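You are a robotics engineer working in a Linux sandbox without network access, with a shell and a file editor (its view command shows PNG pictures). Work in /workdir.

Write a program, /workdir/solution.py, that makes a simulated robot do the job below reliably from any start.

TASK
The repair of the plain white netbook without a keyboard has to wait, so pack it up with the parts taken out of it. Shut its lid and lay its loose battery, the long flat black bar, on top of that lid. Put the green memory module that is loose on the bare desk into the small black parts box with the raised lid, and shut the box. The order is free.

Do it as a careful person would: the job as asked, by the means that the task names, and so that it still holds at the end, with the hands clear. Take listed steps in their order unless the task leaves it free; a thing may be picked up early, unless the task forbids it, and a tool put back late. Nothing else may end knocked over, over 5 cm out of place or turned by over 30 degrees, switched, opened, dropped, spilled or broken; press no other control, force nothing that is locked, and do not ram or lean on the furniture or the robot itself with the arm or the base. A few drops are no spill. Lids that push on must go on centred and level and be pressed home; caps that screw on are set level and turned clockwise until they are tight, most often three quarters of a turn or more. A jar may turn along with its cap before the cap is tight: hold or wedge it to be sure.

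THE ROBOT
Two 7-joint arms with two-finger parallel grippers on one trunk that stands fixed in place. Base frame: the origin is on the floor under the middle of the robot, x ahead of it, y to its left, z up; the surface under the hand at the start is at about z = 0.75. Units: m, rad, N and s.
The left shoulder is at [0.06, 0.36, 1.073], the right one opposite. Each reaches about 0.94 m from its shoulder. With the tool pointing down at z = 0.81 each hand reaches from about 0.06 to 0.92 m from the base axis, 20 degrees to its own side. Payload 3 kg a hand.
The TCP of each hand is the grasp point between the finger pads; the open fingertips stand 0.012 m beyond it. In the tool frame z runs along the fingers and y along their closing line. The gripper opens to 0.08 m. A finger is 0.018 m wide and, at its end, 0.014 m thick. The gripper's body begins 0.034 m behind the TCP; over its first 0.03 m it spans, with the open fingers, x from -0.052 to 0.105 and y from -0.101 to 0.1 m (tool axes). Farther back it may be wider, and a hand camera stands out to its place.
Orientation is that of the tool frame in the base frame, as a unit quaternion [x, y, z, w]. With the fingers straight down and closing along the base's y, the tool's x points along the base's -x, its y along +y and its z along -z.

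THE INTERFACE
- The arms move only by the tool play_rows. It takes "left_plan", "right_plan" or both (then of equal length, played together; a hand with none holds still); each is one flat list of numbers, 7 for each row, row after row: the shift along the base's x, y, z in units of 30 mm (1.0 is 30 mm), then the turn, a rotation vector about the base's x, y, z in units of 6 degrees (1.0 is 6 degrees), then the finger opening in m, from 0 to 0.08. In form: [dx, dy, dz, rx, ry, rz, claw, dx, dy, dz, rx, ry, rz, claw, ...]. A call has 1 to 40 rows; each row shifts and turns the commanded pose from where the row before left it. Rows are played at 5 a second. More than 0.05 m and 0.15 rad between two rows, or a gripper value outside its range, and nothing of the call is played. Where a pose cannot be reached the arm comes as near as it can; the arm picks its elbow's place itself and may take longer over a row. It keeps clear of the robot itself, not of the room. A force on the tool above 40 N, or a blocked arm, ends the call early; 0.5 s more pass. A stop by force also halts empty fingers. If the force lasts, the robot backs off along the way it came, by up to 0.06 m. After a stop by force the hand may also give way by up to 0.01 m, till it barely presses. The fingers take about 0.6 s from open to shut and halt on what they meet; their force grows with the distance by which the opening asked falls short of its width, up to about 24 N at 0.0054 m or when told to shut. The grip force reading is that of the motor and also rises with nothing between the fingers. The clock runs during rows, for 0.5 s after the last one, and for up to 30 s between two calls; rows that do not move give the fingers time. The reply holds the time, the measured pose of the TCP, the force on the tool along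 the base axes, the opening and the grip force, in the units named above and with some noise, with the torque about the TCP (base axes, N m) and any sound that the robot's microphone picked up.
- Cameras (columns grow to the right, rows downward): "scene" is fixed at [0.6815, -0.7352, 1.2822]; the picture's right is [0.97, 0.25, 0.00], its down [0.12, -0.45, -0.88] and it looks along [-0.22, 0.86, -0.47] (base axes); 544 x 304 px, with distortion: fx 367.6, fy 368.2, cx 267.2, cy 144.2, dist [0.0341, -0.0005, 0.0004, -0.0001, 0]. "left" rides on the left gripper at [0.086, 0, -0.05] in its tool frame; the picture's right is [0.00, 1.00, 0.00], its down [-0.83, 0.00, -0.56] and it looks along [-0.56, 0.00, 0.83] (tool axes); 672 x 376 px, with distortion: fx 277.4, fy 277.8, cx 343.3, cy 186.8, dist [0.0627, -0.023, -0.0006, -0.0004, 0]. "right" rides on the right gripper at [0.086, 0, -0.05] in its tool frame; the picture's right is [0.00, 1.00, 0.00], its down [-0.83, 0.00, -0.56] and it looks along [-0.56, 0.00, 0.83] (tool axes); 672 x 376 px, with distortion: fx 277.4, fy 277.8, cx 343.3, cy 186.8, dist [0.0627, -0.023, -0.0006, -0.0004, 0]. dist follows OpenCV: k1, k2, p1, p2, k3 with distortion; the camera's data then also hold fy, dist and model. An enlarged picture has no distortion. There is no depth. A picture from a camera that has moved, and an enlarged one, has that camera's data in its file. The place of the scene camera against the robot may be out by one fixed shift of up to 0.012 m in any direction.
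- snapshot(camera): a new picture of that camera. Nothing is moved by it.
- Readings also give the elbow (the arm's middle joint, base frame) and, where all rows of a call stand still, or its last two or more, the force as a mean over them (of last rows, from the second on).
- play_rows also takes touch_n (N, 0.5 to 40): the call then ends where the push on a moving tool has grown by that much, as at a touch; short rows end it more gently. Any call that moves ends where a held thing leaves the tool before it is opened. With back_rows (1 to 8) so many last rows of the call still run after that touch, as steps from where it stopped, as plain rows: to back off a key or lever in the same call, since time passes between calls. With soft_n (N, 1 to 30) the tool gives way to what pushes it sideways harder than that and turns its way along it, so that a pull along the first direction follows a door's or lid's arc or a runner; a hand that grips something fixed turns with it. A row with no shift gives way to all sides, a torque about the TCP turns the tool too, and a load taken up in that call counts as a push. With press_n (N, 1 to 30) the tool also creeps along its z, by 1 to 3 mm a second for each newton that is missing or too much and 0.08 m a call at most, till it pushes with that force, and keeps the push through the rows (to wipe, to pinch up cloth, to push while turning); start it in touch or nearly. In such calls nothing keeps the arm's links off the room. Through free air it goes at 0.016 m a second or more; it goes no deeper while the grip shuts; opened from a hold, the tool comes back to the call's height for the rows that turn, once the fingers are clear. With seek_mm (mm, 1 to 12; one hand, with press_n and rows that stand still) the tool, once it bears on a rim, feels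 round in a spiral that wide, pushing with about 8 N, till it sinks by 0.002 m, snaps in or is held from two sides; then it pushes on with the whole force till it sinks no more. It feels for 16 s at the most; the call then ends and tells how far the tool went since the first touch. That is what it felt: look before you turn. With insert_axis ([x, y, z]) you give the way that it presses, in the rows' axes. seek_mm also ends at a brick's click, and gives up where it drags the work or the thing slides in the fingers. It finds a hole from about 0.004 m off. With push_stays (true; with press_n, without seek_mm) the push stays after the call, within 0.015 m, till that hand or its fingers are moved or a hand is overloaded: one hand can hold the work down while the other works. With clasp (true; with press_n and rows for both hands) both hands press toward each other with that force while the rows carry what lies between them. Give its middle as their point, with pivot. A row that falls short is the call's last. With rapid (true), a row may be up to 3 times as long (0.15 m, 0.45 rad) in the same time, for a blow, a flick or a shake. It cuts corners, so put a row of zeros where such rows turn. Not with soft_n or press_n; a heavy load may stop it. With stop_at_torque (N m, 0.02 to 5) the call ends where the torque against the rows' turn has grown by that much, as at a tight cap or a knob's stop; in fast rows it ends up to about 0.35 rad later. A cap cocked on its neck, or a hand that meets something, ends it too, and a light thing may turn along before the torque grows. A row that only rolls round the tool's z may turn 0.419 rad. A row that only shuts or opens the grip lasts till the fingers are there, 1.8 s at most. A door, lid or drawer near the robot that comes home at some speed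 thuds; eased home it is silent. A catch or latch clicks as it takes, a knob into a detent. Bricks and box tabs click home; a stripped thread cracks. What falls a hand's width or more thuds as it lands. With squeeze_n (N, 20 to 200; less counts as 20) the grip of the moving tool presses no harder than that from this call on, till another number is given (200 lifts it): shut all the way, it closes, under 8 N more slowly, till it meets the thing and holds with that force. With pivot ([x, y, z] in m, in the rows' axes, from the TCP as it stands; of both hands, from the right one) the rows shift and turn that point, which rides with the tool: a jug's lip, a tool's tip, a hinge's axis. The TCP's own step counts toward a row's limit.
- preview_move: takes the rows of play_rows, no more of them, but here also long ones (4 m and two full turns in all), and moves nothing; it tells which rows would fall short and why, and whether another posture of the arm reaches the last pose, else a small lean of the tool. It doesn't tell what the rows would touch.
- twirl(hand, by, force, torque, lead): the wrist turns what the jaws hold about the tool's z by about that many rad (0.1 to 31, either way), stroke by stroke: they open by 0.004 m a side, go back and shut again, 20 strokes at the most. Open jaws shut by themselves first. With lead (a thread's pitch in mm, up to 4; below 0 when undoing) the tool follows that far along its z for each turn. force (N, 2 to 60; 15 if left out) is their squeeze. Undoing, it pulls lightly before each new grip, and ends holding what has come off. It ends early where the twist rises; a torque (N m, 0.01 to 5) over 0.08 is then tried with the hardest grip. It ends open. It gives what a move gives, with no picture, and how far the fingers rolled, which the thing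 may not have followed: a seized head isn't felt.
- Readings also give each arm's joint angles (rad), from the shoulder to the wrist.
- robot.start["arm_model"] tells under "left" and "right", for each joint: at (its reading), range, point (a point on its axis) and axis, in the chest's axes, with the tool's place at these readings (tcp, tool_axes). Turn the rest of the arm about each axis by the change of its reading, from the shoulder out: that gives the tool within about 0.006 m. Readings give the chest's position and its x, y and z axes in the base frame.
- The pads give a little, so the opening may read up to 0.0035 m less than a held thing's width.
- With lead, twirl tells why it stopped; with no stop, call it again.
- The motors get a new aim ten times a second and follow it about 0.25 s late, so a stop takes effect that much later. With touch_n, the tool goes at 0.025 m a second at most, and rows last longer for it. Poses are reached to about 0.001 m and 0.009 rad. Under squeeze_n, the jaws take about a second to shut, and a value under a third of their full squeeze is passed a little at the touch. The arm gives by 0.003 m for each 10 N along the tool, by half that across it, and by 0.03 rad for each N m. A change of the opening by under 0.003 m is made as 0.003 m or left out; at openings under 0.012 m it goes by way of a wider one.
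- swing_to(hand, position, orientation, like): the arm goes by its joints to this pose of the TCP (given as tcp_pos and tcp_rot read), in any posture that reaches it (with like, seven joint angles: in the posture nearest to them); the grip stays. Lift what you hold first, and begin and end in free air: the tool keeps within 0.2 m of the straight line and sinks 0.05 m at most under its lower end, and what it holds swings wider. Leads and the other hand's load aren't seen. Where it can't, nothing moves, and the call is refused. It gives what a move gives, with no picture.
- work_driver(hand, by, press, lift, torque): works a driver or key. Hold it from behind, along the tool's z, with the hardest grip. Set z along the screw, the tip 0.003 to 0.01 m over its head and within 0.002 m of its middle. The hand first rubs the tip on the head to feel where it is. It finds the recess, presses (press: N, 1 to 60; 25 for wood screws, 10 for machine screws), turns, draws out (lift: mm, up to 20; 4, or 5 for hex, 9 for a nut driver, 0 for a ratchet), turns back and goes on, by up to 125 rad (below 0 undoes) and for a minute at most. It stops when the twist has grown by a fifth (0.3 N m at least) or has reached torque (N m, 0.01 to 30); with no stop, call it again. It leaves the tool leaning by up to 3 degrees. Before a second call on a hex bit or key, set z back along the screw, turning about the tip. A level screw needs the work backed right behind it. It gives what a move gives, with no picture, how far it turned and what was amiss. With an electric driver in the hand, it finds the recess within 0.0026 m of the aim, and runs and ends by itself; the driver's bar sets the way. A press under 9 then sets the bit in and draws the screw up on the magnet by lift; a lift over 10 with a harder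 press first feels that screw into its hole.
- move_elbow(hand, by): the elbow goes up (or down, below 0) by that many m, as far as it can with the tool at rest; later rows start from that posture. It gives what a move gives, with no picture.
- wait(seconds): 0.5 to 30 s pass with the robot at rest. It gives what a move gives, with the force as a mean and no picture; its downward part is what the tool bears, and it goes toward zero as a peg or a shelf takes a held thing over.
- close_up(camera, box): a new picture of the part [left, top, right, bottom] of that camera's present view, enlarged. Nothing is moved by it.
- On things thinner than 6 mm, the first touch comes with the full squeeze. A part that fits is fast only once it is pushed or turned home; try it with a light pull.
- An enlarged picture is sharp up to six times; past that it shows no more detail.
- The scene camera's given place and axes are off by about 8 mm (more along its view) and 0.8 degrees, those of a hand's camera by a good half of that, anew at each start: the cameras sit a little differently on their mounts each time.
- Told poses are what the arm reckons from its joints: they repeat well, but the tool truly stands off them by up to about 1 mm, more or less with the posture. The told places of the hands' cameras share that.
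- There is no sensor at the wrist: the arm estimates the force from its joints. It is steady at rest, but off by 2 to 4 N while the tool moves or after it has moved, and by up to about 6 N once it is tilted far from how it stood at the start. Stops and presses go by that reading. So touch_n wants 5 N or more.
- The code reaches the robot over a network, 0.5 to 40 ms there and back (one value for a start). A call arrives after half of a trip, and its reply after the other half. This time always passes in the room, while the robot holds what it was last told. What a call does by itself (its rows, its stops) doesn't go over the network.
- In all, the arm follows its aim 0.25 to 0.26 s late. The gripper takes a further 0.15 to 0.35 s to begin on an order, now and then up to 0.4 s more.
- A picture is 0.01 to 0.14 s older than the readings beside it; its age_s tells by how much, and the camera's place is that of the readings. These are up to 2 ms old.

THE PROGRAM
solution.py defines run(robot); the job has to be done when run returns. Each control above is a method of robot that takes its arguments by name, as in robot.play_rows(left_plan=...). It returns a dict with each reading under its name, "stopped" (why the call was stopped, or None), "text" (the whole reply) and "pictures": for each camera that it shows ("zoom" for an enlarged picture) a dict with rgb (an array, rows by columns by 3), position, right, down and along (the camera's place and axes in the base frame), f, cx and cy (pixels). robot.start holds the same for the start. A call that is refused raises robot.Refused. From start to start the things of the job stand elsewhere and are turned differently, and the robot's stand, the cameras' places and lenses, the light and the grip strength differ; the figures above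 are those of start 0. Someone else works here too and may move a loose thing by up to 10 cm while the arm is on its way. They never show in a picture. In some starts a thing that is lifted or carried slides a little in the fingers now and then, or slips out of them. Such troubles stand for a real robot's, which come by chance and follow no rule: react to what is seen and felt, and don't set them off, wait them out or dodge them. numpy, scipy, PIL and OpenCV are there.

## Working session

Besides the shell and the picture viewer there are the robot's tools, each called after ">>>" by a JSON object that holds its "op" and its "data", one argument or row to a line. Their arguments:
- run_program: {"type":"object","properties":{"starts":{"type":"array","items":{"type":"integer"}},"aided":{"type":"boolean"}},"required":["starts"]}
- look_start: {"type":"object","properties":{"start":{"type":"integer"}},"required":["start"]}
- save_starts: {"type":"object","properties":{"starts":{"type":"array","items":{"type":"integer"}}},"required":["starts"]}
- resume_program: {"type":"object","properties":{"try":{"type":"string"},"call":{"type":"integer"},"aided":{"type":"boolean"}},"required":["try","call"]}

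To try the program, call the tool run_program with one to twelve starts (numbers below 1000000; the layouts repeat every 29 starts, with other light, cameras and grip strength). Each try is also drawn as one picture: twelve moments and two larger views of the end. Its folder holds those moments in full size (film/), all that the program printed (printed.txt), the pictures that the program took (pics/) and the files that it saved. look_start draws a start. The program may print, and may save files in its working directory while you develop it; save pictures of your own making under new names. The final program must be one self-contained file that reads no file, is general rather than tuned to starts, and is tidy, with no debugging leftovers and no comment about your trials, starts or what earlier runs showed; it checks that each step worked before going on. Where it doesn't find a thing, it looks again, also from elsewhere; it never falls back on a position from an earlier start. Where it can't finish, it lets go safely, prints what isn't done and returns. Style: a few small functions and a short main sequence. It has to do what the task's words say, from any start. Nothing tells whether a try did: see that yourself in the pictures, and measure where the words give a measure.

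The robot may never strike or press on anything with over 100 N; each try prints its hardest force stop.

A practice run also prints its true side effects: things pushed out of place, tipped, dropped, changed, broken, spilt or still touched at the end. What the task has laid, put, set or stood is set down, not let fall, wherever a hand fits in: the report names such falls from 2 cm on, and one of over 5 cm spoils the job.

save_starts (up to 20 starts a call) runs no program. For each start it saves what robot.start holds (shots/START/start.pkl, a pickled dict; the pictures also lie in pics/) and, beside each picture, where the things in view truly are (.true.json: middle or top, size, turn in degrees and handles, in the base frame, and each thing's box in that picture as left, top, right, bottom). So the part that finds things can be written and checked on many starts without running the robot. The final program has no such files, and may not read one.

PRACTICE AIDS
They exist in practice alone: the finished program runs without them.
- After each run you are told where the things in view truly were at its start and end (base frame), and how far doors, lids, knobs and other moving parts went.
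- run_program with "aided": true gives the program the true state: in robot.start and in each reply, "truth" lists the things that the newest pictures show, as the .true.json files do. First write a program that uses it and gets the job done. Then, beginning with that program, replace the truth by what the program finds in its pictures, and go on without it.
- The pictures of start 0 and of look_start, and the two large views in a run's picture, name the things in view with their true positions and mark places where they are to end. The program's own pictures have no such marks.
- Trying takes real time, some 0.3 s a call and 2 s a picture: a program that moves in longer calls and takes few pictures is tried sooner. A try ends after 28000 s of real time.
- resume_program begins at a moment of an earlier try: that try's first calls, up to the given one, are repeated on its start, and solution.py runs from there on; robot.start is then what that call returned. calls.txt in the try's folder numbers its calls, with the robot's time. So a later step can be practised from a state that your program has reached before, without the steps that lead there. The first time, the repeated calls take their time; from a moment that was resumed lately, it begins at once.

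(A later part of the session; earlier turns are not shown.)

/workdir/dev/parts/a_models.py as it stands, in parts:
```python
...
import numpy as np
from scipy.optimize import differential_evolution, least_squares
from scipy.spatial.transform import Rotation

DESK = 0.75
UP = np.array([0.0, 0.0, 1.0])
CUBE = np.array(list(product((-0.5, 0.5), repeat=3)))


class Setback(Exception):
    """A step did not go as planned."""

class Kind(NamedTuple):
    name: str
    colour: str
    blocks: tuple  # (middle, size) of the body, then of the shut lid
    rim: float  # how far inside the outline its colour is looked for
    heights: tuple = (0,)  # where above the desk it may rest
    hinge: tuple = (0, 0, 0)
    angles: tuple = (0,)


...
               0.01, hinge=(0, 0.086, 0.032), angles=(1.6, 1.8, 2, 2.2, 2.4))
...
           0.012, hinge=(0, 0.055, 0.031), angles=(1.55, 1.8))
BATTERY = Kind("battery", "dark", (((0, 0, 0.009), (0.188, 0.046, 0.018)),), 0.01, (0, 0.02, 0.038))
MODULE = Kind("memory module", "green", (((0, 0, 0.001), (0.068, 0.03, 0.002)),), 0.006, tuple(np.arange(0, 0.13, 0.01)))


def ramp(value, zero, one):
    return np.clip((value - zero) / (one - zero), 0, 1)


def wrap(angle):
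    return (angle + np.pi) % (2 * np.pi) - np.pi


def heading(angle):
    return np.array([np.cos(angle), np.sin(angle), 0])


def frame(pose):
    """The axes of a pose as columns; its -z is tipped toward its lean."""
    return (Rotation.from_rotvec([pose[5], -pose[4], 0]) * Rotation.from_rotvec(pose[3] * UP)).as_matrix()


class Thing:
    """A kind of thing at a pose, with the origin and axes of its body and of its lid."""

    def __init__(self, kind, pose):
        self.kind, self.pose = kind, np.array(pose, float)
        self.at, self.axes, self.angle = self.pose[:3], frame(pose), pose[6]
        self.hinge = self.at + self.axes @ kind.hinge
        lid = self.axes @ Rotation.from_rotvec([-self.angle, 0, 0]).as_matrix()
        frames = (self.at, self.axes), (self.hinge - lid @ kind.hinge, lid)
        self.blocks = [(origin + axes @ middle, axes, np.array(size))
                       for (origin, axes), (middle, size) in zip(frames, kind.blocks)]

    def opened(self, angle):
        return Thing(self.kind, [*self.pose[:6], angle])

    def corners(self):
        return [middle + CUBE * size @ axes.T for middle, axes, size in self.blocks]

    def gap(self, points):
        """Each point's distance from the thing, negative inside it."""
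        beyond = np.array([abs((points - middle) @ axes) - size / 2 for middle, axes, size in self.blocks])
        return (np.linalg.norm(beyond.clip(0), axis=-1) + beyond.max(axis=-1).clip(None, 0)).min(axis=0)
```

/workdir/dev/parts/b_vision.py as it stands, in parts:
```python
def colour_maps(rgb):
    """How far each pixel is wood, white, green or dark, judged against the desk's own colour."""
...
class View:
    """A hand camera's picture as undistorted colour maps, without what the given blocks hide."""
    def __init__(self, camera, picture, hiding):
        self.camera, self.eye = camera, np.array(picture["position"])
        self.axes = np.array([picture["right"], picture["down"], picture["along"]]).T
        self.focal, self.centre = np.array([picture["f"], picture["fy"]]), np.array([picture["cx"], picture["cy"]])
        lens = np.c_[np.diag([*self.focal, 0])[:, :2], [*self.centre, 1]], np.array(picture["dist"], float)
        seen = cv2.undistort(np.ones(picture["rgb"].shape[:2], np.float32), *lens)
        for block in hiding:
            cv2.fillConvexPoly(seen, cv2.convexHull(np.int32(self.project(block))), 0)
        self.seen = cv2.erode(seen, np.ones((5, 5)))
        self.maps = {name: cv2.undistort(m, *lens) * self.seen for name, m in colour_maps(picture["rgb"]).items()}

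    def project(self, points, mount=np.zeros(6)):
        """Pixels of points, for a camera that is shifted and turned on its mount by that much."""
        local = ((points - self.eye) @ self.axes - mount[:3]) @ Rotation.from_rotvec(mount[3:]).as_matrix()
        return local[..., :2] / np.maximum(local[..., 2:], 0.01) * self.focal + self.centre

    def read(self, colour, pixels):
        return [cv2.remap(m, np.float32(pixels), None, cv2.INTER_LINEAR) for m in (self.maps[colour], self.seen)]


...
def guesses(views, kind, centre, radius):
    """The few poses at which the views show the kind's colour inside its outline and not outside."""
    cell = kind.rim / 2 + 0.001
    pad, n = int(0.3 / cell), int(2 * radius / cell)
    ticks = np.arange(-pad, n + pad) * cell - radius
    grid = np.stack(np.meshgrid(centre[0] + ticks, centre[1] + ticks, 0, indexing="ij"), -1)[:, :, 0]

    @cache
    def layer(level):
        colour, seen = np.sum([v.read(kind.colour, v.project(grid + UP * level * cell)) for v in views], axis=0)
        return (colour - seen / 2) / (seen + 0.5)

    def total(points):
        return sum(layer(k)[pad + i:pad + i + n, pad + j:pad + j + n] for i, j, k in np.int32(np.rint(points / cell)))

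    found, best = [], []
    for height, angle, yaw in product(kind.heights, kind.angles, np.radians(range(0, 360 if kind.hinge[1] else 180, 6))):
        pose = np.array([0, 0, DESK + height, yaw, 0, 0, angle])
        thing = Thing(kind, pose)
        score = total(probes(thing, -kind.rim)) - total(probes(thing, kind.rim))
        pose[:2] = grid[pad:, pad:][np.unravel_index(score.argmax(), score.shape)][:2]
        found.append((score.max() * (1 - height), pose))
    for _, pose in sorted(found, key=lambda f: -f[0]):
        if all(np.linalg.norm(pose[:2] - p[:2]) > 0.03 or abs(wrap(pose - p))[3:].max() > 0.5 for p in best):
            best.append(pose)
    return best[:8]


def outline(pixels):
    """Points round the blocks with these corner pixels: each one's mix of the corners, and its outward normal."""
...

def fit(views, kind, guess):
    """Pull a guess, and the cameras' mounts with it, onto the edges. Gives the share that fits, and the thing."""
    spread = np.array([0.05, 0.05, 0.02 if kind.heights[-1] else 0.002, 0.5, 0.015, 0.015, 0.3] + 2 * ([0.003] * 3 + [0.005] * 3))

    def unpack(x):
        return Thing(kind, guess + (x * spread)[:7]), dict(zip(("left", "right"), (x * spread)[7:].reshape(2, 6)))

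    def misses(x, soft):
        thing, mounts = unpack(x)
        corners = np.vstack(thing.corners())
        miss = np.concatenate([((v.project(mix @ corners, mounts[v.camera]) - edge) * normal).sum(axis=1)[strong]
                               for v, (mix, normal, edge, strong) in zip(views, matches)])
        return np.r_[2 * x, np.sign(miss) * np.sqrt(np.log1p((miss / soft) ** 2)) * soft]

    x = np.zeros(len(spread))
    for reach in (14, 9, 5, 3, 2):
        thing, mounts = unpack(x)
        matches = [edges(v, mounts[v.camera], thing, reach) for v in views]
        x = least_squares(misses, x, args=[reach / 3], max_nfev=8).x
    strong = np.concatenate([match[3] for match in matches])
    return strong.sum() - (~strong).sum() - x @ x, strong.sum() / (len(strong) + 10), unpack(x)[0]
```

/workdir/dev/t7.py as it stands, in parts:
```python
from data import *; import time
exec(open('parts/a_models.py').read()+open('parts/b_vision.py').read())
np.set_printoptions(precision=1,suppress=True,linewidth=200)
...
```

View /workdir/view/m.png

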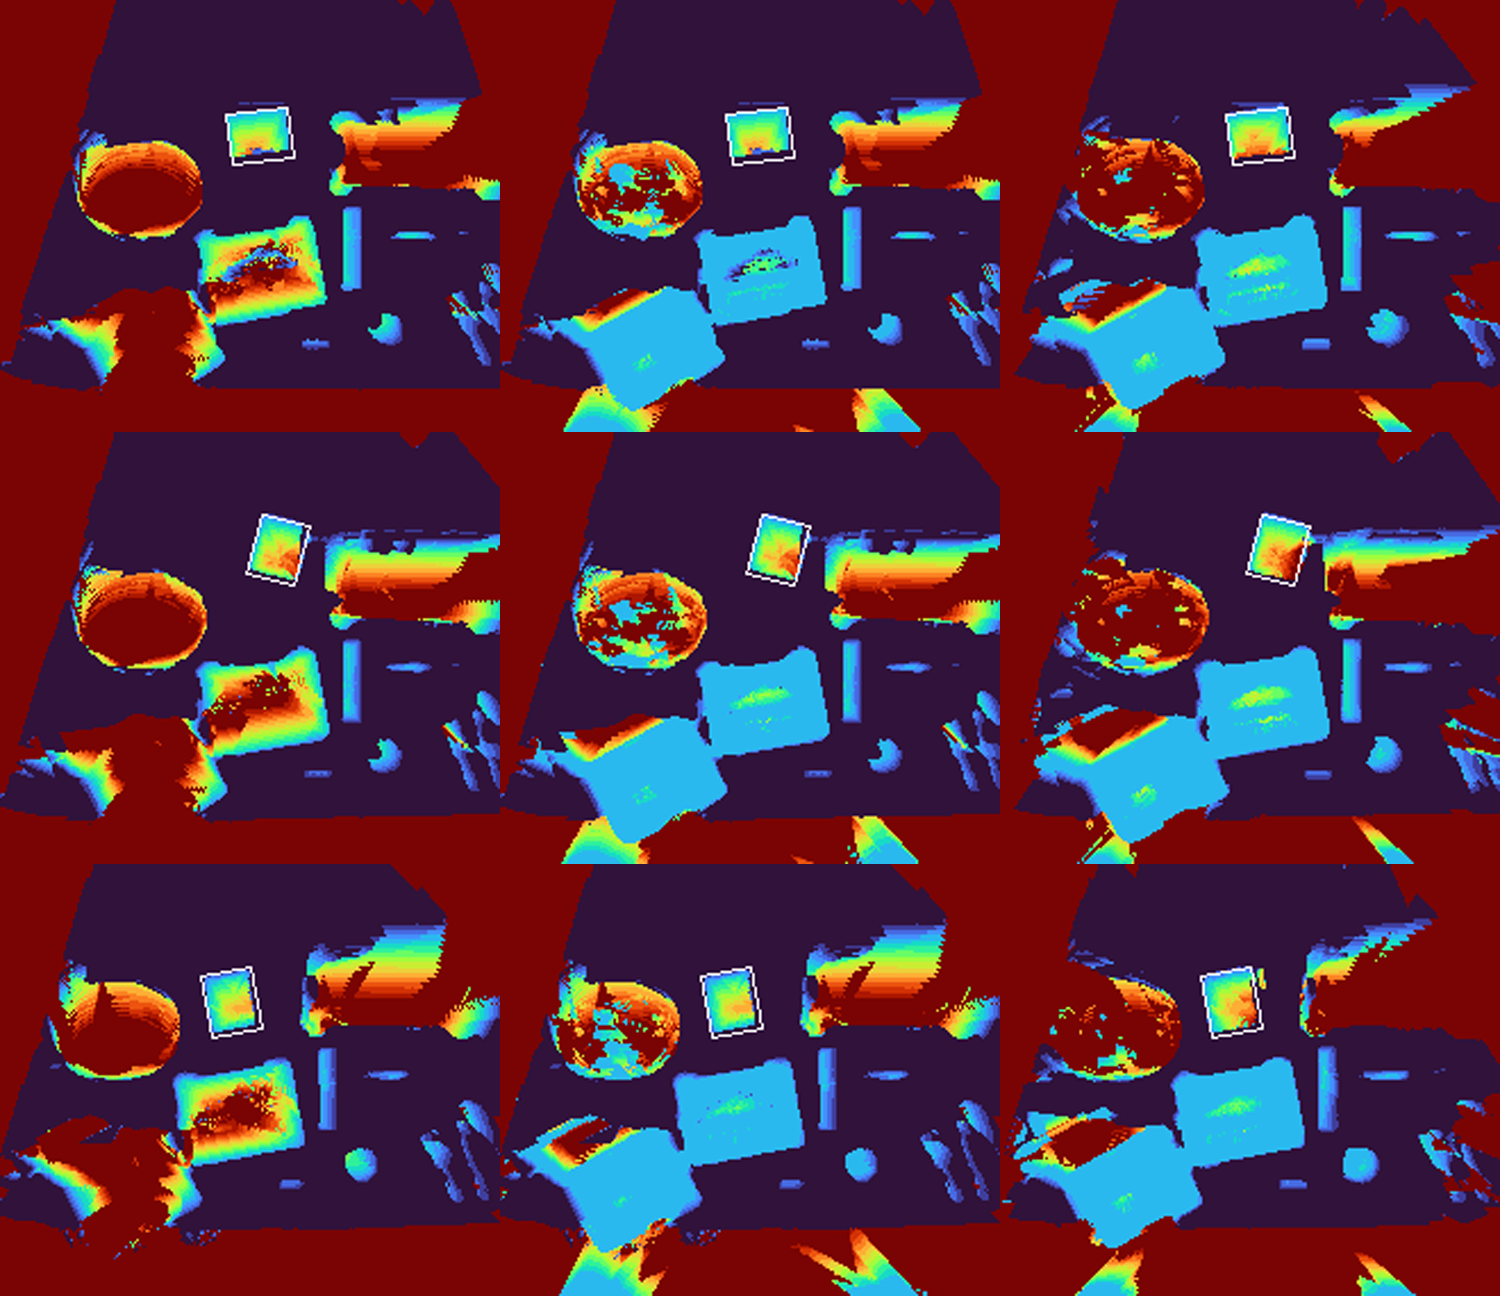

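```bash
cd /workdir/dev; python3 - <<'E'
a=open('parts/a_models.py').read()
i=a.index("class Kind"); j=a.index("def ramp")
a=a[:i]+'''class Kind(NamedTuple):
    name: str
    colour: str
    blocks: tuple  # (middle, size) of the body, then of the shut lid
    rim: float  # how far inside and outside its outline the colour is tested
    distance: float  # how high above the desk it is looked at from
    heights: tuple = (0,)  # how high above the desk it may rest
    hinge: tuple = ()
    angles: tuple = (0,)  # the lid angles that a search starts from
    top: float = 0  # the height of the shut lid
    latched: bool = False


NETBOOK = Kind("netbook", "white", (((0, 0, 0.022), (0.265, 0.182, 0.006)), ((0, -0.003, 0.03), (0.265, 0.178, 0.003))),
               0.01, 0.38, hinge=(0, 0.086, 0.032), angles=(1.6, 1.8, 2, 2.2, 2.4), top=0.038)
BOX = Kind("parts box", "dark", (((0, 0, 0.018), (0.135, 0.11, 0.022)), ((0, 0, 0.033), (0.134, 0.11, 0.004))),
           0.012, 0.3, hinge=(0, 0.055, 0.031), angles=(1.55, 1.8), top=0.035, latched=True)
BATTERY = Kind("battery", "dark", (((0, 0, 0.009), (0.188, 0.046, 0.018)),), 0.01, 0.28, (0, 0.02, 0.038))
MODULE = Kind("memory module", "green", (((0, 0, 0.001), (0.068, 0.03, 0.002)),), 0.006, 0.26, np.arange(0, 0.13, 0.01))
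BOX_FLOOR = 0.007


'''+a[j:]
a=a.replace('''        self.hinge = self.at + self.axes @ kind.hinge
        lid = self.axes @ Rotation.from_rotvec([-self.angle, 0, 0]).as_matrix()
        frames = (self.at, self.axes), (self.hinge - lid @ kind.hinge, lid)
''','''        frames = [(self.at, self.axes)]
        if kind.hinge:
            lid = self.axes @ Rotation.from_rotvec([-self.angle, 0, 0]).as_matrix()
            frames.append((self.at + (self.axes - lid) @ kind.hinge, lid))
''')
a=a.replace('''        """Each point's distance from the thing, negative inside it."""
        beyond = np.array([abs((points - middle) @ axes) - size / 2 for middle, axes, size in self.blocks])
        return (np.linalg.norm(beyond.clip(0), axis=-1) + beyond.max(axis=-1).clip(None, 0)).min(axis=0)
''','''        """Each point's distance from the thing."""
        beyond = np.array([abs((points - middle) @ axes) - size / 2 for middle, axes, size in self.blocks])
        return np.linalg.norm(beyond.clip(0), axis=-1).min(axis=0)

    def margin(self, points):
        """How far all the points keep within the body's outline, seen from above."""
        middle, axes, size = self.blocks[0]
        return (size / 2 - abs((points - middle) @ axes))[:, :2].min()
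''')
a=a.replace('''class Thing:''','''def posed(points, pose):
    return points @ frame(pose).T + pose[:3]


def raised(pose, by):
    return np.r_[pose[:3] + by, pose[3:]]


def filled(middle, size):
    """Points all through a block."""
    return np.array(list(product(*[np.linspace(-s / 2, s / 2, min(int(s / 0.014) + 2, 16)) for s in size]))) + middle


def fingers(opening):
    """The corners of both fingers in the hand's frame."""
    taper = CUBE * (0.018, 1, 0.046) + (0, 0.5, 0.011)
    taper[:, 1] = opening / 2 + taper[:, 1] * np.where(CUBE[:, 2] > 0, 0.026, 0.014)
    return [taper, taper * (1, -1, 1)]


HAND = np.vstack([filled((0, 0, 0.04), (0.066, 0.204, 0.012)), filled((-0.026, 0, 0.047), (0.157, 0.05, 0.026)),
                  filled((0, 0, 0.1), (0.1, 0.204, 0))[::2], filled((0, 0, 0.15), (0.18, 0.18, 0))[::2]])


class Thing:''')
a=a.replace("DESK = 0.75\n","DESK = 0.75\nTRAVEL = 0.96  # a TCP this high is clear of everything on the desk\nTIP = 0.012  # from the TCP to the fingertips\n")
a=a.replace("from scipy.optimize","from scipy.ndimage import maximum_filter\nfrom scipy.optimize")
open('parts/a_models.py','w').write(a)
b=open('parts/b_vision.py').read()
b=b.replace("360 if kind.hinge[1] else 180","360 if kind.hinge else 180").replace("return best[:8]","return best[:14]")
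b=b.replace('''        seen = cv2.undistort(np.ones(picture["rgb"].shape[:2], np.float32), *lens)
        for block in hiding:
            cv2.fillConvexPoly(seen, cv2.convexHull(np.int32(self.project(block))), 0)
        self.seen = cv2.erode(seen, np.ones((5, 5)))
        self.maps = {name: cv2.undistort(m, *lens) * self.seen for name, m in colour_maps(picture["rgb"]).items()}
''','''        self.maps = {name: cv2.undistort(m, *lens) for name, m in colour_maps(picture["rgb"]).items()}
        self.seen = cv2.erode(cv2.undistort(np.ones_like(self.maps["wood"]), *lens), np.ones((5, 5)))
        for block in hiding:
            self.hide(block, 24)

    def hide(self, corners, border):
        """Disregard what lies behind a block, and so many pixels round it."""
        hull = cv2.convexHull(np.int32(self.project(corners)))
        cv2.fillConvexPoly(self.seen, hull, 0)
        cv2.polylines(self.seen, [hull], True, 0, 2 * border)
''')
b=b.replace('''        return [cv2.remap(m, np.float32(pixels), None, cv2.INTER_LINEAR) for m in (self.maps[colour], self.seen)]
''','''        value, seen = (cv2.remap(m, np.float32(pixels), None, cv2.INTER_LINEAR) for m in (self.maps[colour], self.seen))
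        return value * seen, seen
''')
b=b.replace('''    return strong.sum() - (~strong).sum() - x @ x, strong.sum() / (len(strong) + 10), unpack(x)[0]
''','''    return Fit(strong.sum() - (~strong).sum() - x @ x, unpack(x)[0])


def find(views, kind, centre, radius):
    """The best fit of the kind to the views within that distance of the centre."""
    fits = [fit(views, kind, guess) for guess in guesses(views, kind, centre, radius)]
    fits = [f for f in fits if f.thing.angle > min(kind.angles) - 0.6]
    return max(fits, key=lambda f: f.evidence, default=Fit(0, None))

''')
b=b.replace('''def fit(views''','''class Fit(NamedTuple):
    evidence: float  # points of the outline that lie on an edge, less those that do not
    thing: Thing


def fit(views''').replace(" Gives the share that fits, and the thing.","")
open('parts/b_vision.py','w').write(b)
E
cat > parts/c_arm.py <<'E'
class Arm:
    """One arm: what it reaches, how it moves, and what it holds."""

    def __init__(self, robot, name):
        self.robot, self.name, self.reply = robot, name, robot.start
        self.shoulder = np.add(robot.start["chest position"], robot.start["arm_model"][name]["point"][1])
        self.side = np.sign(self.shoulder[1])
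        self.opening, self.load, self.taken_at, self.clicked = 0.08, [], None, False

    def bearing(self, point):
        return np.arctan2(*(point[:2] - self.shoulder[:2])[::-1])

    def easy_yaw(self, point):
        """The middle of the wrist's range of yaw at that point."""
        return self.bearing(point) - self.side * np.pi / 4

    def unwrapped(self, pose):
        pose = np.array(pose, float)
        pose[3] = self.easy_yaw(pose) + wrap(pose[3] - self.easy_yaw(pose))
        return pose

    def pose(self):
        axes = Rotation.from_quat(self.reply[f"{self.name}_tcp_rot"]).as_matrix() * (-1, 1, -1)
        lean = -axes[:2, 2] / np.sinc(np.arccos(min(1, axes[2, 2])) / np.pi)
        ahead = axes[:, 0] @ frame([0, 0, 0, 0, *lean])
        return self.unwrapped([*self.reply[f"{self.name}_tcp_pos"], np.arctan2(ahead[1], ahead[0]), *lean])

    def width(self):
        return self.reply[f"{self.name}_opening"]

    def spare(self, pose):
        """How much farther the arm could stretch at that pose, and how much more it could fold."""
        up = frame(pose)[:, 2]
        wrist = pose[:3] + 0.207 * up - self.shoulder
        across = np.sqrt(wrist @ wrist - (wrist @ up) ** 2)
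        return 0.719 - np.hypot(wrist @ up, across - 0.088), across - 0.28

    def strain(self, pose):
        """A cost for being near the end of the reach or of the wrist's range, and for leaning."""
        short = max(0, 0.025 - min(self.spare(pose)))
        return 1e4 * short ** 2 + (wrap(pose[3] - self.easy_yaw(pose)) / 2.4) ** 10 + 4 * pose[4:] @ pose[4:]

    def play(self, goals, step, **how):
        """Go through the goals in straight lines. Gives the reason for a stop, or None."""
        path = [self.pose()]
        for goal in map(self.unwrapped, goals):
            change = goal - path[-1]
            count = max(np.linalg.norm(change[:3]) / step, (abs(change[3]) + np.linalg.norm(change[4:])) / 0.14)
            path += list(np.linspace(path[-1], goal, int(count) + 2)[1:])
        rows = [[*(b - a)[:3] / 0.03, *Rotation.from_matrix(frame(b) @ frame(a).T).as_rotvec(degrees=True) / 6, self.opening]
                for a, b in zip(path, path[1:] + path[-1:])]
        for first in range(0, len(rows), 40):
            self.reply = self.robot.play_rows(**{f"{self.name}_plan": np.ravel(rows[first:first + 40]).tolist()}, **how)
            self.clicked |= "click" in self.reply["text"]
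            if self.reply["stopped"]:
                return self.reply["stopped"]
        return None

    def move(self, *goals, step=0.04, **how):
        if stopped := self.play(goals, step, **how):
            raise Setback(f"the {self.name} arm stopped: {stopped}")
        if np.linalg.norm(self.pose()[:3] - goals[-1][:3]) > 0.01:
            raise Setback(f"the {self.name} arm fell short")

    def touch(self, goal, depth, force):
        """Go down to the goal, and up to that depth beyond it, until something bears the hand."""
        if not (self.play([raised(goal, 0.015 * UP)], 0.01, touch_n=force)
                or self.play([raised(goal, -depth * UP)], 0.0015, touch_n=force)):
            raise Setback(f"the {self.name} hand touched nothing")

    def set_fingers(self, opening):
        self.opening = opening
        self.play([], 1)
        self.play([self.pose()] * 3, 1)

    def release(self):
        """Open the fingers a little round the load and rise from it."""
        self.set_fingers(self.width() + 0.012)
        self.load = []
        self.move(raised(self.pose(), 0.04 * UP), step=0.01)

    def rise(self):
        pose = self.pose()
        if pose[2] < TRAVEL - 0.02:
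            self.move(raised(pose, (TRAVEL - pose[2]) * UP), step=0.025)

    def park(self):
        goal = np.array([0.38, 0.52 * self.side, 1.1, 0, 0, 0])
        if np.linalg.norm(self.pose()[:3] - goal[:3]) > 0.02:
            self.rise()
            self.move(goal)

    def view(self):
        picture = self.robot.snapshot(camera=self.name)["pictures"][self.name]
        return View(self.name, picture, [posed(block, self.pose()) for block in fingers(self.width()) + self.load])

    def look(self, spot, turn, height):
        """View a spot of the desk at a slant, from as near to the wanted side as the arm reaches."""
        yaw = self.easy_yaw(spot) + turn
        eye = np.array([*spot, DESK + height]) - 0.4 * height * heading(yaw)
        for _ in range(200):
            lean = np.arctan2((spot - eye[:2]) @ heading(yaw)[:2], height) - 0.5
            pose = np.r_[eye, yaw, lean * heading(yaw)[:2]]
            pose[:3] -= frame(pose) @ (-0.086, 0, 0.05)
            stretch, fold = self.spare(pose)
            if min(stretch, fold) > 0.018:
                break
            eye += 0.005 * np.sign(stretch - fold) * heading(self.bearing(pose))
        self.rise()
        self.opening = 0.08
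        self.move(raised(pose, max(0, TRAVEL - pose[2]) * UP))
        return self.view()


E
cat > parts/d_bench.py <<'E'
class Bench:
    """Both arms, and what their cameras have shown of the desk."""

    CELL = 0.005
    GRID = np.stack(np.meshgrid(np.arange(0.1, 1.15, CELL), np.arange(-0.6, 0.6, CELL), DESK, indexing="ij"), -1)[:, :, 0]
    LEVELS = np.arange(0.005, 0.13, 0.01)

    def __init__(self, robot):
        self.arms = [Arm(robot, "left"), Arm(robot, "right")]
        self.known, self.rings = {}, []
        self.free = np.zeros((len(self.LEVELS), *self.GRID.shape[:2]))

    def use(self, arm):
        for other in self.arms:
            if other is not arm:
                other.park()
        return arm

    def ring(self, spot, height, turns=(2.1, 0, -2.1)):
        """Views from round a spot, by the arms that are near it. They are kept until something is handled."""
        for centre, how, views in self.rings:
            if np.linalg.norm(centre - spot) < 0.07 and how == turns:
                return views
        near = [np.linalg.norm(spot - arm.shoulder[:2]) for arm in self.arms]
        views = [self.use(arm).look(spot, arm.side * turn, height)
                 for arm, distance in zip(self.arms, near) if distance < min(near) + 0.14 for turn in turns]
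        for view, (index, level) in product(views, enumerate(self.LEVELS)):
            pixels = view.project(self.GRID + level * UP)
            self.free[index] += view.read("wood", pixels)[0] + 0.6 * (level > NETBOOK.top) * view.read("white", pixels)[0]
        self.rings.append((spot, turns, views))
        return views

    def spots(self, kind):
        """Where to look for a thing: where it was last seen, then where views of the whole desk suggest."""
        if kind.name in self.known:
            yield self.known[kind.name].at[:2]
            if kind.hinge:
                return
        for ahead, turns in ((0.6, (2, 0, -2)), (0.45, (1.3, -1.3)), (0.75, (2.3, 0.8, -0.8, -2.3))):
            views = [view for side in (0.16, -0.16) for view in self.ring(np.array([ahead, side]), 0.45, turns)]
            best = find(views, kind, (0.6, 0), 0.48)
            if best.evidence > 0:
                yield best.thing.at[:2]

    def locate(self, *kinds):
        """Look closely until the thing is found as one of these kinds, the likelier ones first."""
        for spot in self.spots(kinds[0]):
            for turns, extra in (((2.1, 0, -2.1), 0), ((1.6, -0.5, -2.3), 0.08)):
                views = self.ring(spot, kinds[0].distance + extra, turns)
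                for kind in kinds:
                    best = find(views, kind, spot, 0.13)
                    if best.evidence > 30:
                        self.known[kind.name] = best.thing
                        return best.thing
        raise Setback(f"the {kinds[0].name} was not found")

    def confirm(self, arm, thing):
        """Make sure with one more picture that the thing is still where it was seen."""
        views, kind = [arm.view()], thing.kind._replace(heights=[thing.at[2] - DESK], angles=[thing.angle])
        here, best = fit(views, kind, thing.pose), find(views, kind, thing.at, 0.12)
        now = best if best.evidence > max(here.evidence, 0) + 15 else here
        if now.evidence < -20 or np.linalg.norm(now.thing.at[:2] - thing.at[:2]) > 0.014:
            raise Setback(f"the {kind.name} has moved")

    def relief(self, *ignored):
        """A function that tells how far points lie under what may stand on the desk, without the ignored things."""
        heights = np.float32(((self.free < 1.5) * self.LEVELS[:, None, None]).max(axis=0) + DESK)

        def cells(points):
            return np.int32((points - self.GRID[0, 0])[:, :2] / self.CELL + 0.5).clip(0, np.subtract(heights.shape, 1))

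        for thing in self.known.values():
            for corners in thing.corners():
                mask = cv2.fillConvexPoly(np.zeros(heights.shape, np.uint8), cv2.convexHull(cells(corners)[:, ::-1].copy()), 1)
                if thing in ignored:
                    heights[maximum_filter(mask, 5) > 0] = DESK
                else:
                    heights = np.maximum(heights, mask * corners[:, 2].max())
        heights = maximum_filter(heights, 5)
        return lambda points: heights[tuple(cells(points).T)] - points[:, 2]

    def carry(self, arm, goal):
        """Take the load to just above the goal, as low as what lies on the way allows."""
        depth, points = self.relief(), np.vstack([HAND, *(filled(c.mean(0), np.ptp(c, axis=0)) for c in arm.load)])
        poses = np.linspace(arm.pose(), arm.unwrapped(goal), 16)
        needed = [pose[2] + max(depth(posed(points, pose)).max(), 0.01) + 0.025 for pose in poses]
        poses[:, 2] = maximum_filter(needed, 5)
        arm.move(poses[0], step=0.012)
        arm.move(*poses[1:], step=0.03)


E
cat > parts/e_steps.py <<'E'
def crowding(points, depth, thing=None):
    """A cost for points that lie under the relief or near the thing."""
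    under = (depth(points) + 0.008).clip(0)
    near = ramp(thing.gap(points), 0.018, 0) ** 2 if thing else np.zeros(1)
    return 20 * under.max() + 300 * under.mean() + 3 * near.max() + 0.03 * near.sum()


def cheapest(plan, limits):
    """The result (cost, ...) of the plan at its best arguments within plus and minus the limits."""
    best = differential_evolution(lambda x: plan(*x)[0], [(-limit, limit) for limit in limits],
                                  maxiter=35, popsize=14, tol=0, seed=0, polish=False)
    return plan(*best.x)


def behind_lid(thing, along, turn):
    """The pose, turned as given, whose fingers lie against the back of the lid's edge."""
    middle, axes, size = thing.blocks[1]
    up = frame([0, 0, 0, *turn])[:, 2]
    back = np.cross(up, thing.axes[:, 0])
    edge = middle + axes @ (along, TIP - size[1] / 2, 0.004)
    return np.r_[edge + 0.01 * back + TIP * max(0, axes[:, 2] @ up) * up, turn], back


def resting(pose, points, height):
    """The pose at which the lowest of the hand's points is that high above the desk."""
    return raised(pose, (DESK + height - posed(points, pose)[:, 2].min()) * UP)


def plan_shutting(arm, thing, depth):
    """Cost, arm, and the poses that get behind the lid, sweep it down and press it home."""
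    stages = [thing.opened(angle) for angle in np.linspace(max(thing.angle, 0.25), 0.25, 13)]

    def plan(along, yaw, *lean):
        turn = arm.easy_yaw(thing.at) + yaw, *lean
        first, back = behind_lid(stages[0], along, turn)
        entry = raised(first, 0.028 * back)
        press = resting(np.r_[thing.at + along * thing.axes[:, 0], turn], np.vstack(fingers(0)), thing.kind.top)
        checks = [(entry, stages[0]), (press, thing.opened(0))] + [(behind_lid(s, along, turn)[0], s) for s in stages[::4]]
        cost = max(arm.strain(pose) + crowding(posed(HAND, pose), depth, stage) for pose, stage in checks)
        return cost + arm.strain(raised(entry, 0.06 * frame(entry)[:, 2])) + 100 * along ** 2, along, entry, press

    cost, along, entry, press = cheapest(plan, (0.042, 2.4, 0.6, 0.6))
    return cost, arm, entry, [behind_lid(stage, along, entry[3:])[0] for stage in stages], press


def shut(bench, kind):
    """Push a lid down from behind with shut fingers, press it home, and feel that it lies level."""
    thing = bench.locate(kind, kind._replace(angles=(0, 0.5, 1)))
    depth = bench.relief(thing)
    _, arm, entry, sweep, press = min((plan_shutting(arm, thing, depth) for arm in bench.arms), key=lambda p: p[0])
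    hover = raised(entry, 0.06 * frame(entry)[:, 2])
    bench.use(arm).opening, bench.rings = 0, []
    arm.rise()
    arm.move(raised(hover, max(0, TRAVEL - hover[2]) * UP), hover)
    bench.confirm(arm, thing)
    arm.move(entry, step=0.004, touch_n=7)
    arm.play(sweep, 0.005, touch_n=15)
    lifted = raised(arm.pose(), 0.012 * UP)
    arm.move(lifted, raised(press, (lifted[2] - press[2]) * UP), step=0.015)
    arm.touch(press, 0.008, 14)
    miss = arm.pose()[2] - press[2]
    arm.rise()
    if abs(miss) > 0.006 or kind.latched and not arm.clicked:
        raise Setback(f"the {kind.name}'s lid is not home")
    bench.known[kind.name] = thing.opened(0)


def plan_grip(arm, thing, offset, depth, holder):
    """Cost, pose and opening for a grip across the thing, that far from its middle."""
    options = []
    for yaw, room in product(thing.pose[3] + np.array([0, np.pi]), (0.024, 0.012)):
        pose = np.r_[thing.at[:2] - offset * heading(yaw)[:2], max(thing.at[2], DESK) + TIP, yaw, 0, 0]
        opening = thing.kind.blocks[0][1][1] + room
        cost = crowding(posed(HAND, pose), depth, holder) + crowding(posed(np.vstack(fingers(opening)), pose), depth)
        options.append((arm.strain(pose) + cost + 10 * abs(offset) - 10 * room, pose, opening))
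    return min(options, key=lambda o: o[0])


def plan_drop(arm, load, holder, height, depth):
    """Cost and pose for setting the load down well within the holder's outline."""
    points = np.vstack([load, *fingers(np.ptp(load[:, 1]) + 0.012)])

    def plan(x, y, yaw, *lean):
        pose = resting(np.r_[holder.at + (x, y, 0), arm.easy_yaw(holder.at) + yaw, lean], points, height)
        tight = max(0, 0.024 - holder.margin(posed(points, pose)))
        cost = arm.strain(pose) + crowding(posed(HAND, pose), depth, holder) + 6e3 * tight ** 2
        centring = 100 * np.sum((posed(load, pose) - holder.at)[:, :2] ** 2) / 8
        return cost + centring + arm.strain(raised(pose, 0.15 * UP)), pose

    return cheapest(plan, (0.06, 0.06, 2.4, 0.35, 0.35))


def plan_transfers(bench, thing, holder, height):
    """For each arm and place of the grip: cost, arm, load in the hand's frame, grip pose, opening, drop pose."""
    depth, (middle, size) = bench.relief(thing, holder), thing.kind.blocks[0]
    for arm, offset in product(bench.arms, (0, -0.02, 0.02)):
        load = CUBE * size + middle + (offset, 0, -TIP - size[2] / 6)
        grip_cost, grip, opening = plan_grip(arm, thing, offset, depth, holder)
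        drop_cost, drop = plan_drop(arm, load, holder, height, depth)
        yield grip_cost + drop_cost, arm, load, grip, opening, drop


def pick(bench, arm, thing, load, grip, opening):
    """Feel down beside the thing to what it lies on, and grip it."""
    _, width, thickness = thing.kind.blocks[0][1]
    arm.opening = opening
    arm.rise()
    arm.move(raised(grip, (TRAVEL - grip[2]) * UP), raised(grip, 0.07 * UP))
    bench.confirm(arm, thing)
    arm.touch(grip, 0.03, 6)
    arm.move(raised(arm.pose(), thickness / 6 * UP))
    arm.set_fingers(0)
    if abs(arm.width() - width) > 0.005:
        arm.release()
        raise Setback(f"the grip missed the {thing.kind.name}")
    arm.load, arm.taken_at = [load], arm.pose()


def stow(bench, kind, holder_kind, height):
    """Set a thing down at that height within the holder's outline, and see that it lies there."""
    holder, thing = bench.locate(holder_kind), bench.locate(kind)
    _, arm, load, grip, opening, drop = min(plan_transfers(bench, thing, holder, height), key=lambda p: p[0])
    bench.rings = []
    pick(bench, bench.use(arm), thing, load, grip, opening)
    bench.carry(arm, drop)
    bench.confirm(arm, holder)
    arm.touch(drop, 0.01, 6)
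    if arm.pose()[2] > drop[2] + 0.012:
        raise Setback(f"something is in the way of the {kind.name}")
    arm.release()
    bench.known[kind.name] = Thing(kind, [*posed(load, drop).mean(axis=0), drop[3], 0, 0, 0])
    holder = bench.locate(holder_kind)
    if holder.angle > 1:
        for view in bench.rings[-1][2]:
            view.hide(holder.corners()[1], 2)
    if holder.margin(bench.locate(kind).corners()[0]) < 0:
        raise Setback(f"the {kind.name} does not lie where it should")


def recover(bench):
    """Put back whatever a hand still holds, and lift the hands clear."""
    bench.rings = []
    for arm in bench.arms:
        if arm.load and arm.width() > 0.01:
            bench.carry(arm, arm.taken_at)
            arm.touch(arm.taken_at, 0.02, 6)
            arm.release()
        arm.load = []
        arm.rise()


def attempt(bench, step, *arguments):
    """Try a step a few times. Tells whether it worked."""
    for _ in range(5):
        try:
            recover(bench)
            step(bench, *arguments)
            return True
        except Setback as setback:
            print("Setback:", setback)
    return False


def run(robot):
    bench = Bench(robot)
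    jobs = ([("shut the netbook", shut, NETBOOK),
             ("lay the battery on its lid", stow, BATTERY, NETBOOK._replace(angles=(0,)), NETBOOK.top)],
            [("put the memory module into the box", stow, MODULE, BOX, BOX_FLOOR),
             ("shut the box", shut, BOX)])
    for steps in jobs:
        while steps and attempt(bench, *steps[0][1:]):
            steps.pop(0)
        for name, *_ in steps:
            print("Not done:", name)
    attempt(bench, lambda bench: bench.use(None))
E
cat > parts/z_debug.py <<'E'


import time, pickle
np.set_printoptions(precision=3, suppress=True, linewidth=200)
_log = open("log.txt", "w", buffering=1)
_T0 = time.time()
def _say(*a): print(f"{time.time()-_T0:5.0f}", *a, file=_log)
def _wrap(owner, name, show):
    f = owner[name] if isinstance(owner, dict) else getattr(owner, name)
    def g(*a, **k):
        r = f(*a, **k); show(r, *a, **k); return r
    if isinstance(owner, dict): owner[name] = g
    else: setattr(owner, name, g)
_G = globals()
_wrap(_G, "find", lambda r, v, k, c, rad: _say("find", k.name, len(v), "views r", rad, "->", round(r.evidence), r.thing and r.thing.pose))
_wrap(_G, "plan_shutting", lambda r, *a: _say("plan_shut", r[1].name, round(r[0], 2), "entry", r[2], "press", r[4]))
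_wrap(_G, "plan_grip", lambda r, a, t, o, *x: _say("plan_grip", a.name, o, round(r[0], 2), r[1], r[2]))
_wrap(_G, "plan_drop", lambda r, a, l, h, *x: _say("   plan_drop", round(r[0], 2), r[1], "gap %.3f margin %.3f spare %.3f" % (h.gap(posed(HAND, r[1])).min(), h.margin(posed(l, r[1])), a.spare(r[1])[0])))
def _played(r, s, goals, step, **how):
    if r or how or s.load or not goals:
        _say("play", s.name, "t", s.reply["t"], how, "at", s.pose(), "F", s.reply[s.name + "_force"], "open", s.width(), r and r[:70], "CLICK" * ("click" in s.reply["text"]), "THUD" * ("thud" in s.reply["text"]))
_wrap(Arm, "play", _played)
_confirm = Bench.confirm
def _conf(s, arm, thing):
    view = arm.view; v = view(); arm.view = lambda: v
    h = fit([v], thing.kind._replace(heights=[thing.at[2] - DESK]), thing.pose)
    _say("confirm", thing.kind.name, "here", round(h.evidence), h.thing.pose - thing.pose)
    try: _confirm(s, arm, thing)
    finally: del arm.view
Bench.confirm = _conf
_VIEWS = []
_vinit = View.__init__
def _vi(s, camera, picture, hiding):
    _vinit(s, camera, picture, hiding); p = dict(picture); p["rgb"] = cv2.imencode(".png", p["rgb"])[1]
    _VIEWS.append((camera, p, hiding)); _say("view", len(_VIEWS) - 1, camera, s.eye)
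View.__init__ = _vi
_print = print
_run = run
def run(robot):
    global print
    def print(*a, **k):
        _print(*a, **k)
        if "file" not in k: _say("PRINT", *a)
    try: _run(robot)
    finally: pickle.dump(_VIEWS, open("views.pkl", "wb")); _say("end")
E
cat > build.sh <<'E'
#!/bin/bash
cd /workdir/dev/parts; cat a_*.py b_*.py c_*.py d_*.py e_*.py > ../sol.py
if [ "$1" = clean ]; then cp ../sol.py /workdir/solution.py; else cat ../sol.py z_debug.py > /workdir/solution.py; fi
python3 -c "import ast;ast.parse(open('/workdir/solution.py').read())"; wc -l ../sol.py
E
chmod +x build.sh; ./build.sh
```

```text
640 ../sol.py
```

>>> {"op": "run_program", "data": {
  "starts": [0]
}}

```text
start 0: the program ran to its end; ended at 420 s after 147 calls; force stops 0; side effects: open netbook is still touched; picture: runs/009_start0/film.png
truly, at the start (base frame, m): plain netbook lid middle [0.448, 0.272, 0.843], turned to 134.3 degrees (shut 0.0, open 115.0); netbook battery middle [0.55, -0.225, 0.759], turned 0.0 degrees; plain netbook middle [0.32, 0.202, 0.761], turned -61.0 degrees; memory module middle [0.34, -0.15, 0.752], turned -90.0 degrees; parts box middle [0.734, -0.015, 0.765], turned 65.0 degrees; parts box lid middle [0.674, 0.013, 0.835], turned to 100.0 degrees (shut 0.0, open 105.0); volume dial middle [0.678, 0.322, 0.869], turned to 60.0 degrees (shut 0.0, open 240.0); mode switch middle [0.705, 0.329, 0.866], slid to 0.0 (shut 0.0, open 0.018); disc lid middle [0.689, 0.232, 0.865], turned to -0.0 degrees (shut 0.0, open 80.0); wire loop middle [0.688, -0.158, 0.752], turned -90.0 degrees; power supply switch middle [0.721, -0.397, 0.837], turned to -12.0 degrees (shut -12.0, open 12.0); cross bit middle [0.58, -0.265,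 0.758], turned -90.0 degrees; tuning dial middle [0.678, 0.142, 0.869], turned to 60.0 degrees (shut 0.0, open 240.0); stickered netbook lid middle [0.498, -0.032, 0.782], turned to -0.0 degrees (shut 0.0, open 115.0); stickered netbook top cover middle [0.493, -0.033, 0.765], turned -80.0 degrees; play button middle [0.706, 0.144, 0.863], slid to -0.0 (shut 0.0, open 0.002)
truly, at the end (base frame, m): plain netbook lid middle [0.262, 0.175, 0.831], turned to 136.4 degrees (shut 0.0, open 115.0); netbook battery middle [0.55, -0.225, 0.759], turned 0.0 degrees; plain netbook middle [0.124, 0.121, 0.752], turned -69.0 degrees; memory module middle [0.733, -0.014, 0.759], turned -25.0 degrees; parts box middle [0.734, -0.015, 0.765], turned 65.0 degrees; parts box lid middle [0.734, -0.015, 0.783], turned to -0.0 degrees (shut 0.0, open 105.0); toothbrush middle [0.392, -0.533, 0.756], turned 21.0 degrees; dusting brush middle [0.368, -0.481, 0.756], turned 23.0 degrees; long flat screwdriver middle [0.434, -0.566, 0.763], turned 30.0 degrees; charging plug middle [0.586, -0.46, 0.756], turned 8.0 degrees; screw tin middle [0.393, -0.286, 0.764], turned -90.0 degrees; volume dial middle [0.678, 0.322, 0.869], turned to 60.0 degrees (shut 0.0, open 240.0); precision screwdriver middle [0.58, -0.334, 0.761], turned -90.0 degrees; spare netbook keyboard middle [0.335, -0.78, 0.752], turned -86.0 degrees; power supply switch middle [0.721, -0.397, 0.837], turned to -12.0 degrees (shut -12.0, open 12.0)
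truly, parts that move: plain netbook lid turns from 0 (shut) to 115 (open) degrees: 134.3 at the start, 124.9 to 136.4 on the way, 136.4 at the end; parts box lid turns from 0 (shut) to 105 (open) degrees: 100 at the start, -0 to 100 on the way, -0 at the end; volume dial turns from 0 (shut) to 240 (open) degrees: 60 at the start, 60 to 60 on the way, 60 at the end; mode switch slides from 0 (shut) to 18 (open) mm: 0 at the start, 0 to 0 on the way, 0 at the end; disc lid turns from 0 (shut) to 80 (open) degrees: -0 at the start, -0 to -0 on the way, -0 at the end; power supply switch turns from -12 (shut) to 12 (open) degrees: -12 at the start, -12 to -12 on the way, -12 at the end; tuning dial turns from 0 (shut) to 240 (open) degrees: 60 at the start, 60 to 60 on the way, 60 at the end; stickered netbook lid turns from 0 (shut) to 115 (open) degrees: -0 at the start, -0 to -0 on the way, -0 at the end
Setback: the netbook has moved
Setback: the netbook has moved
Setback: the netbook has moved
Setback: the netbook has moved
Setback: the netbook's lid is not home
Not done: shut the netbook
Not done: lay the battery on its lid
```

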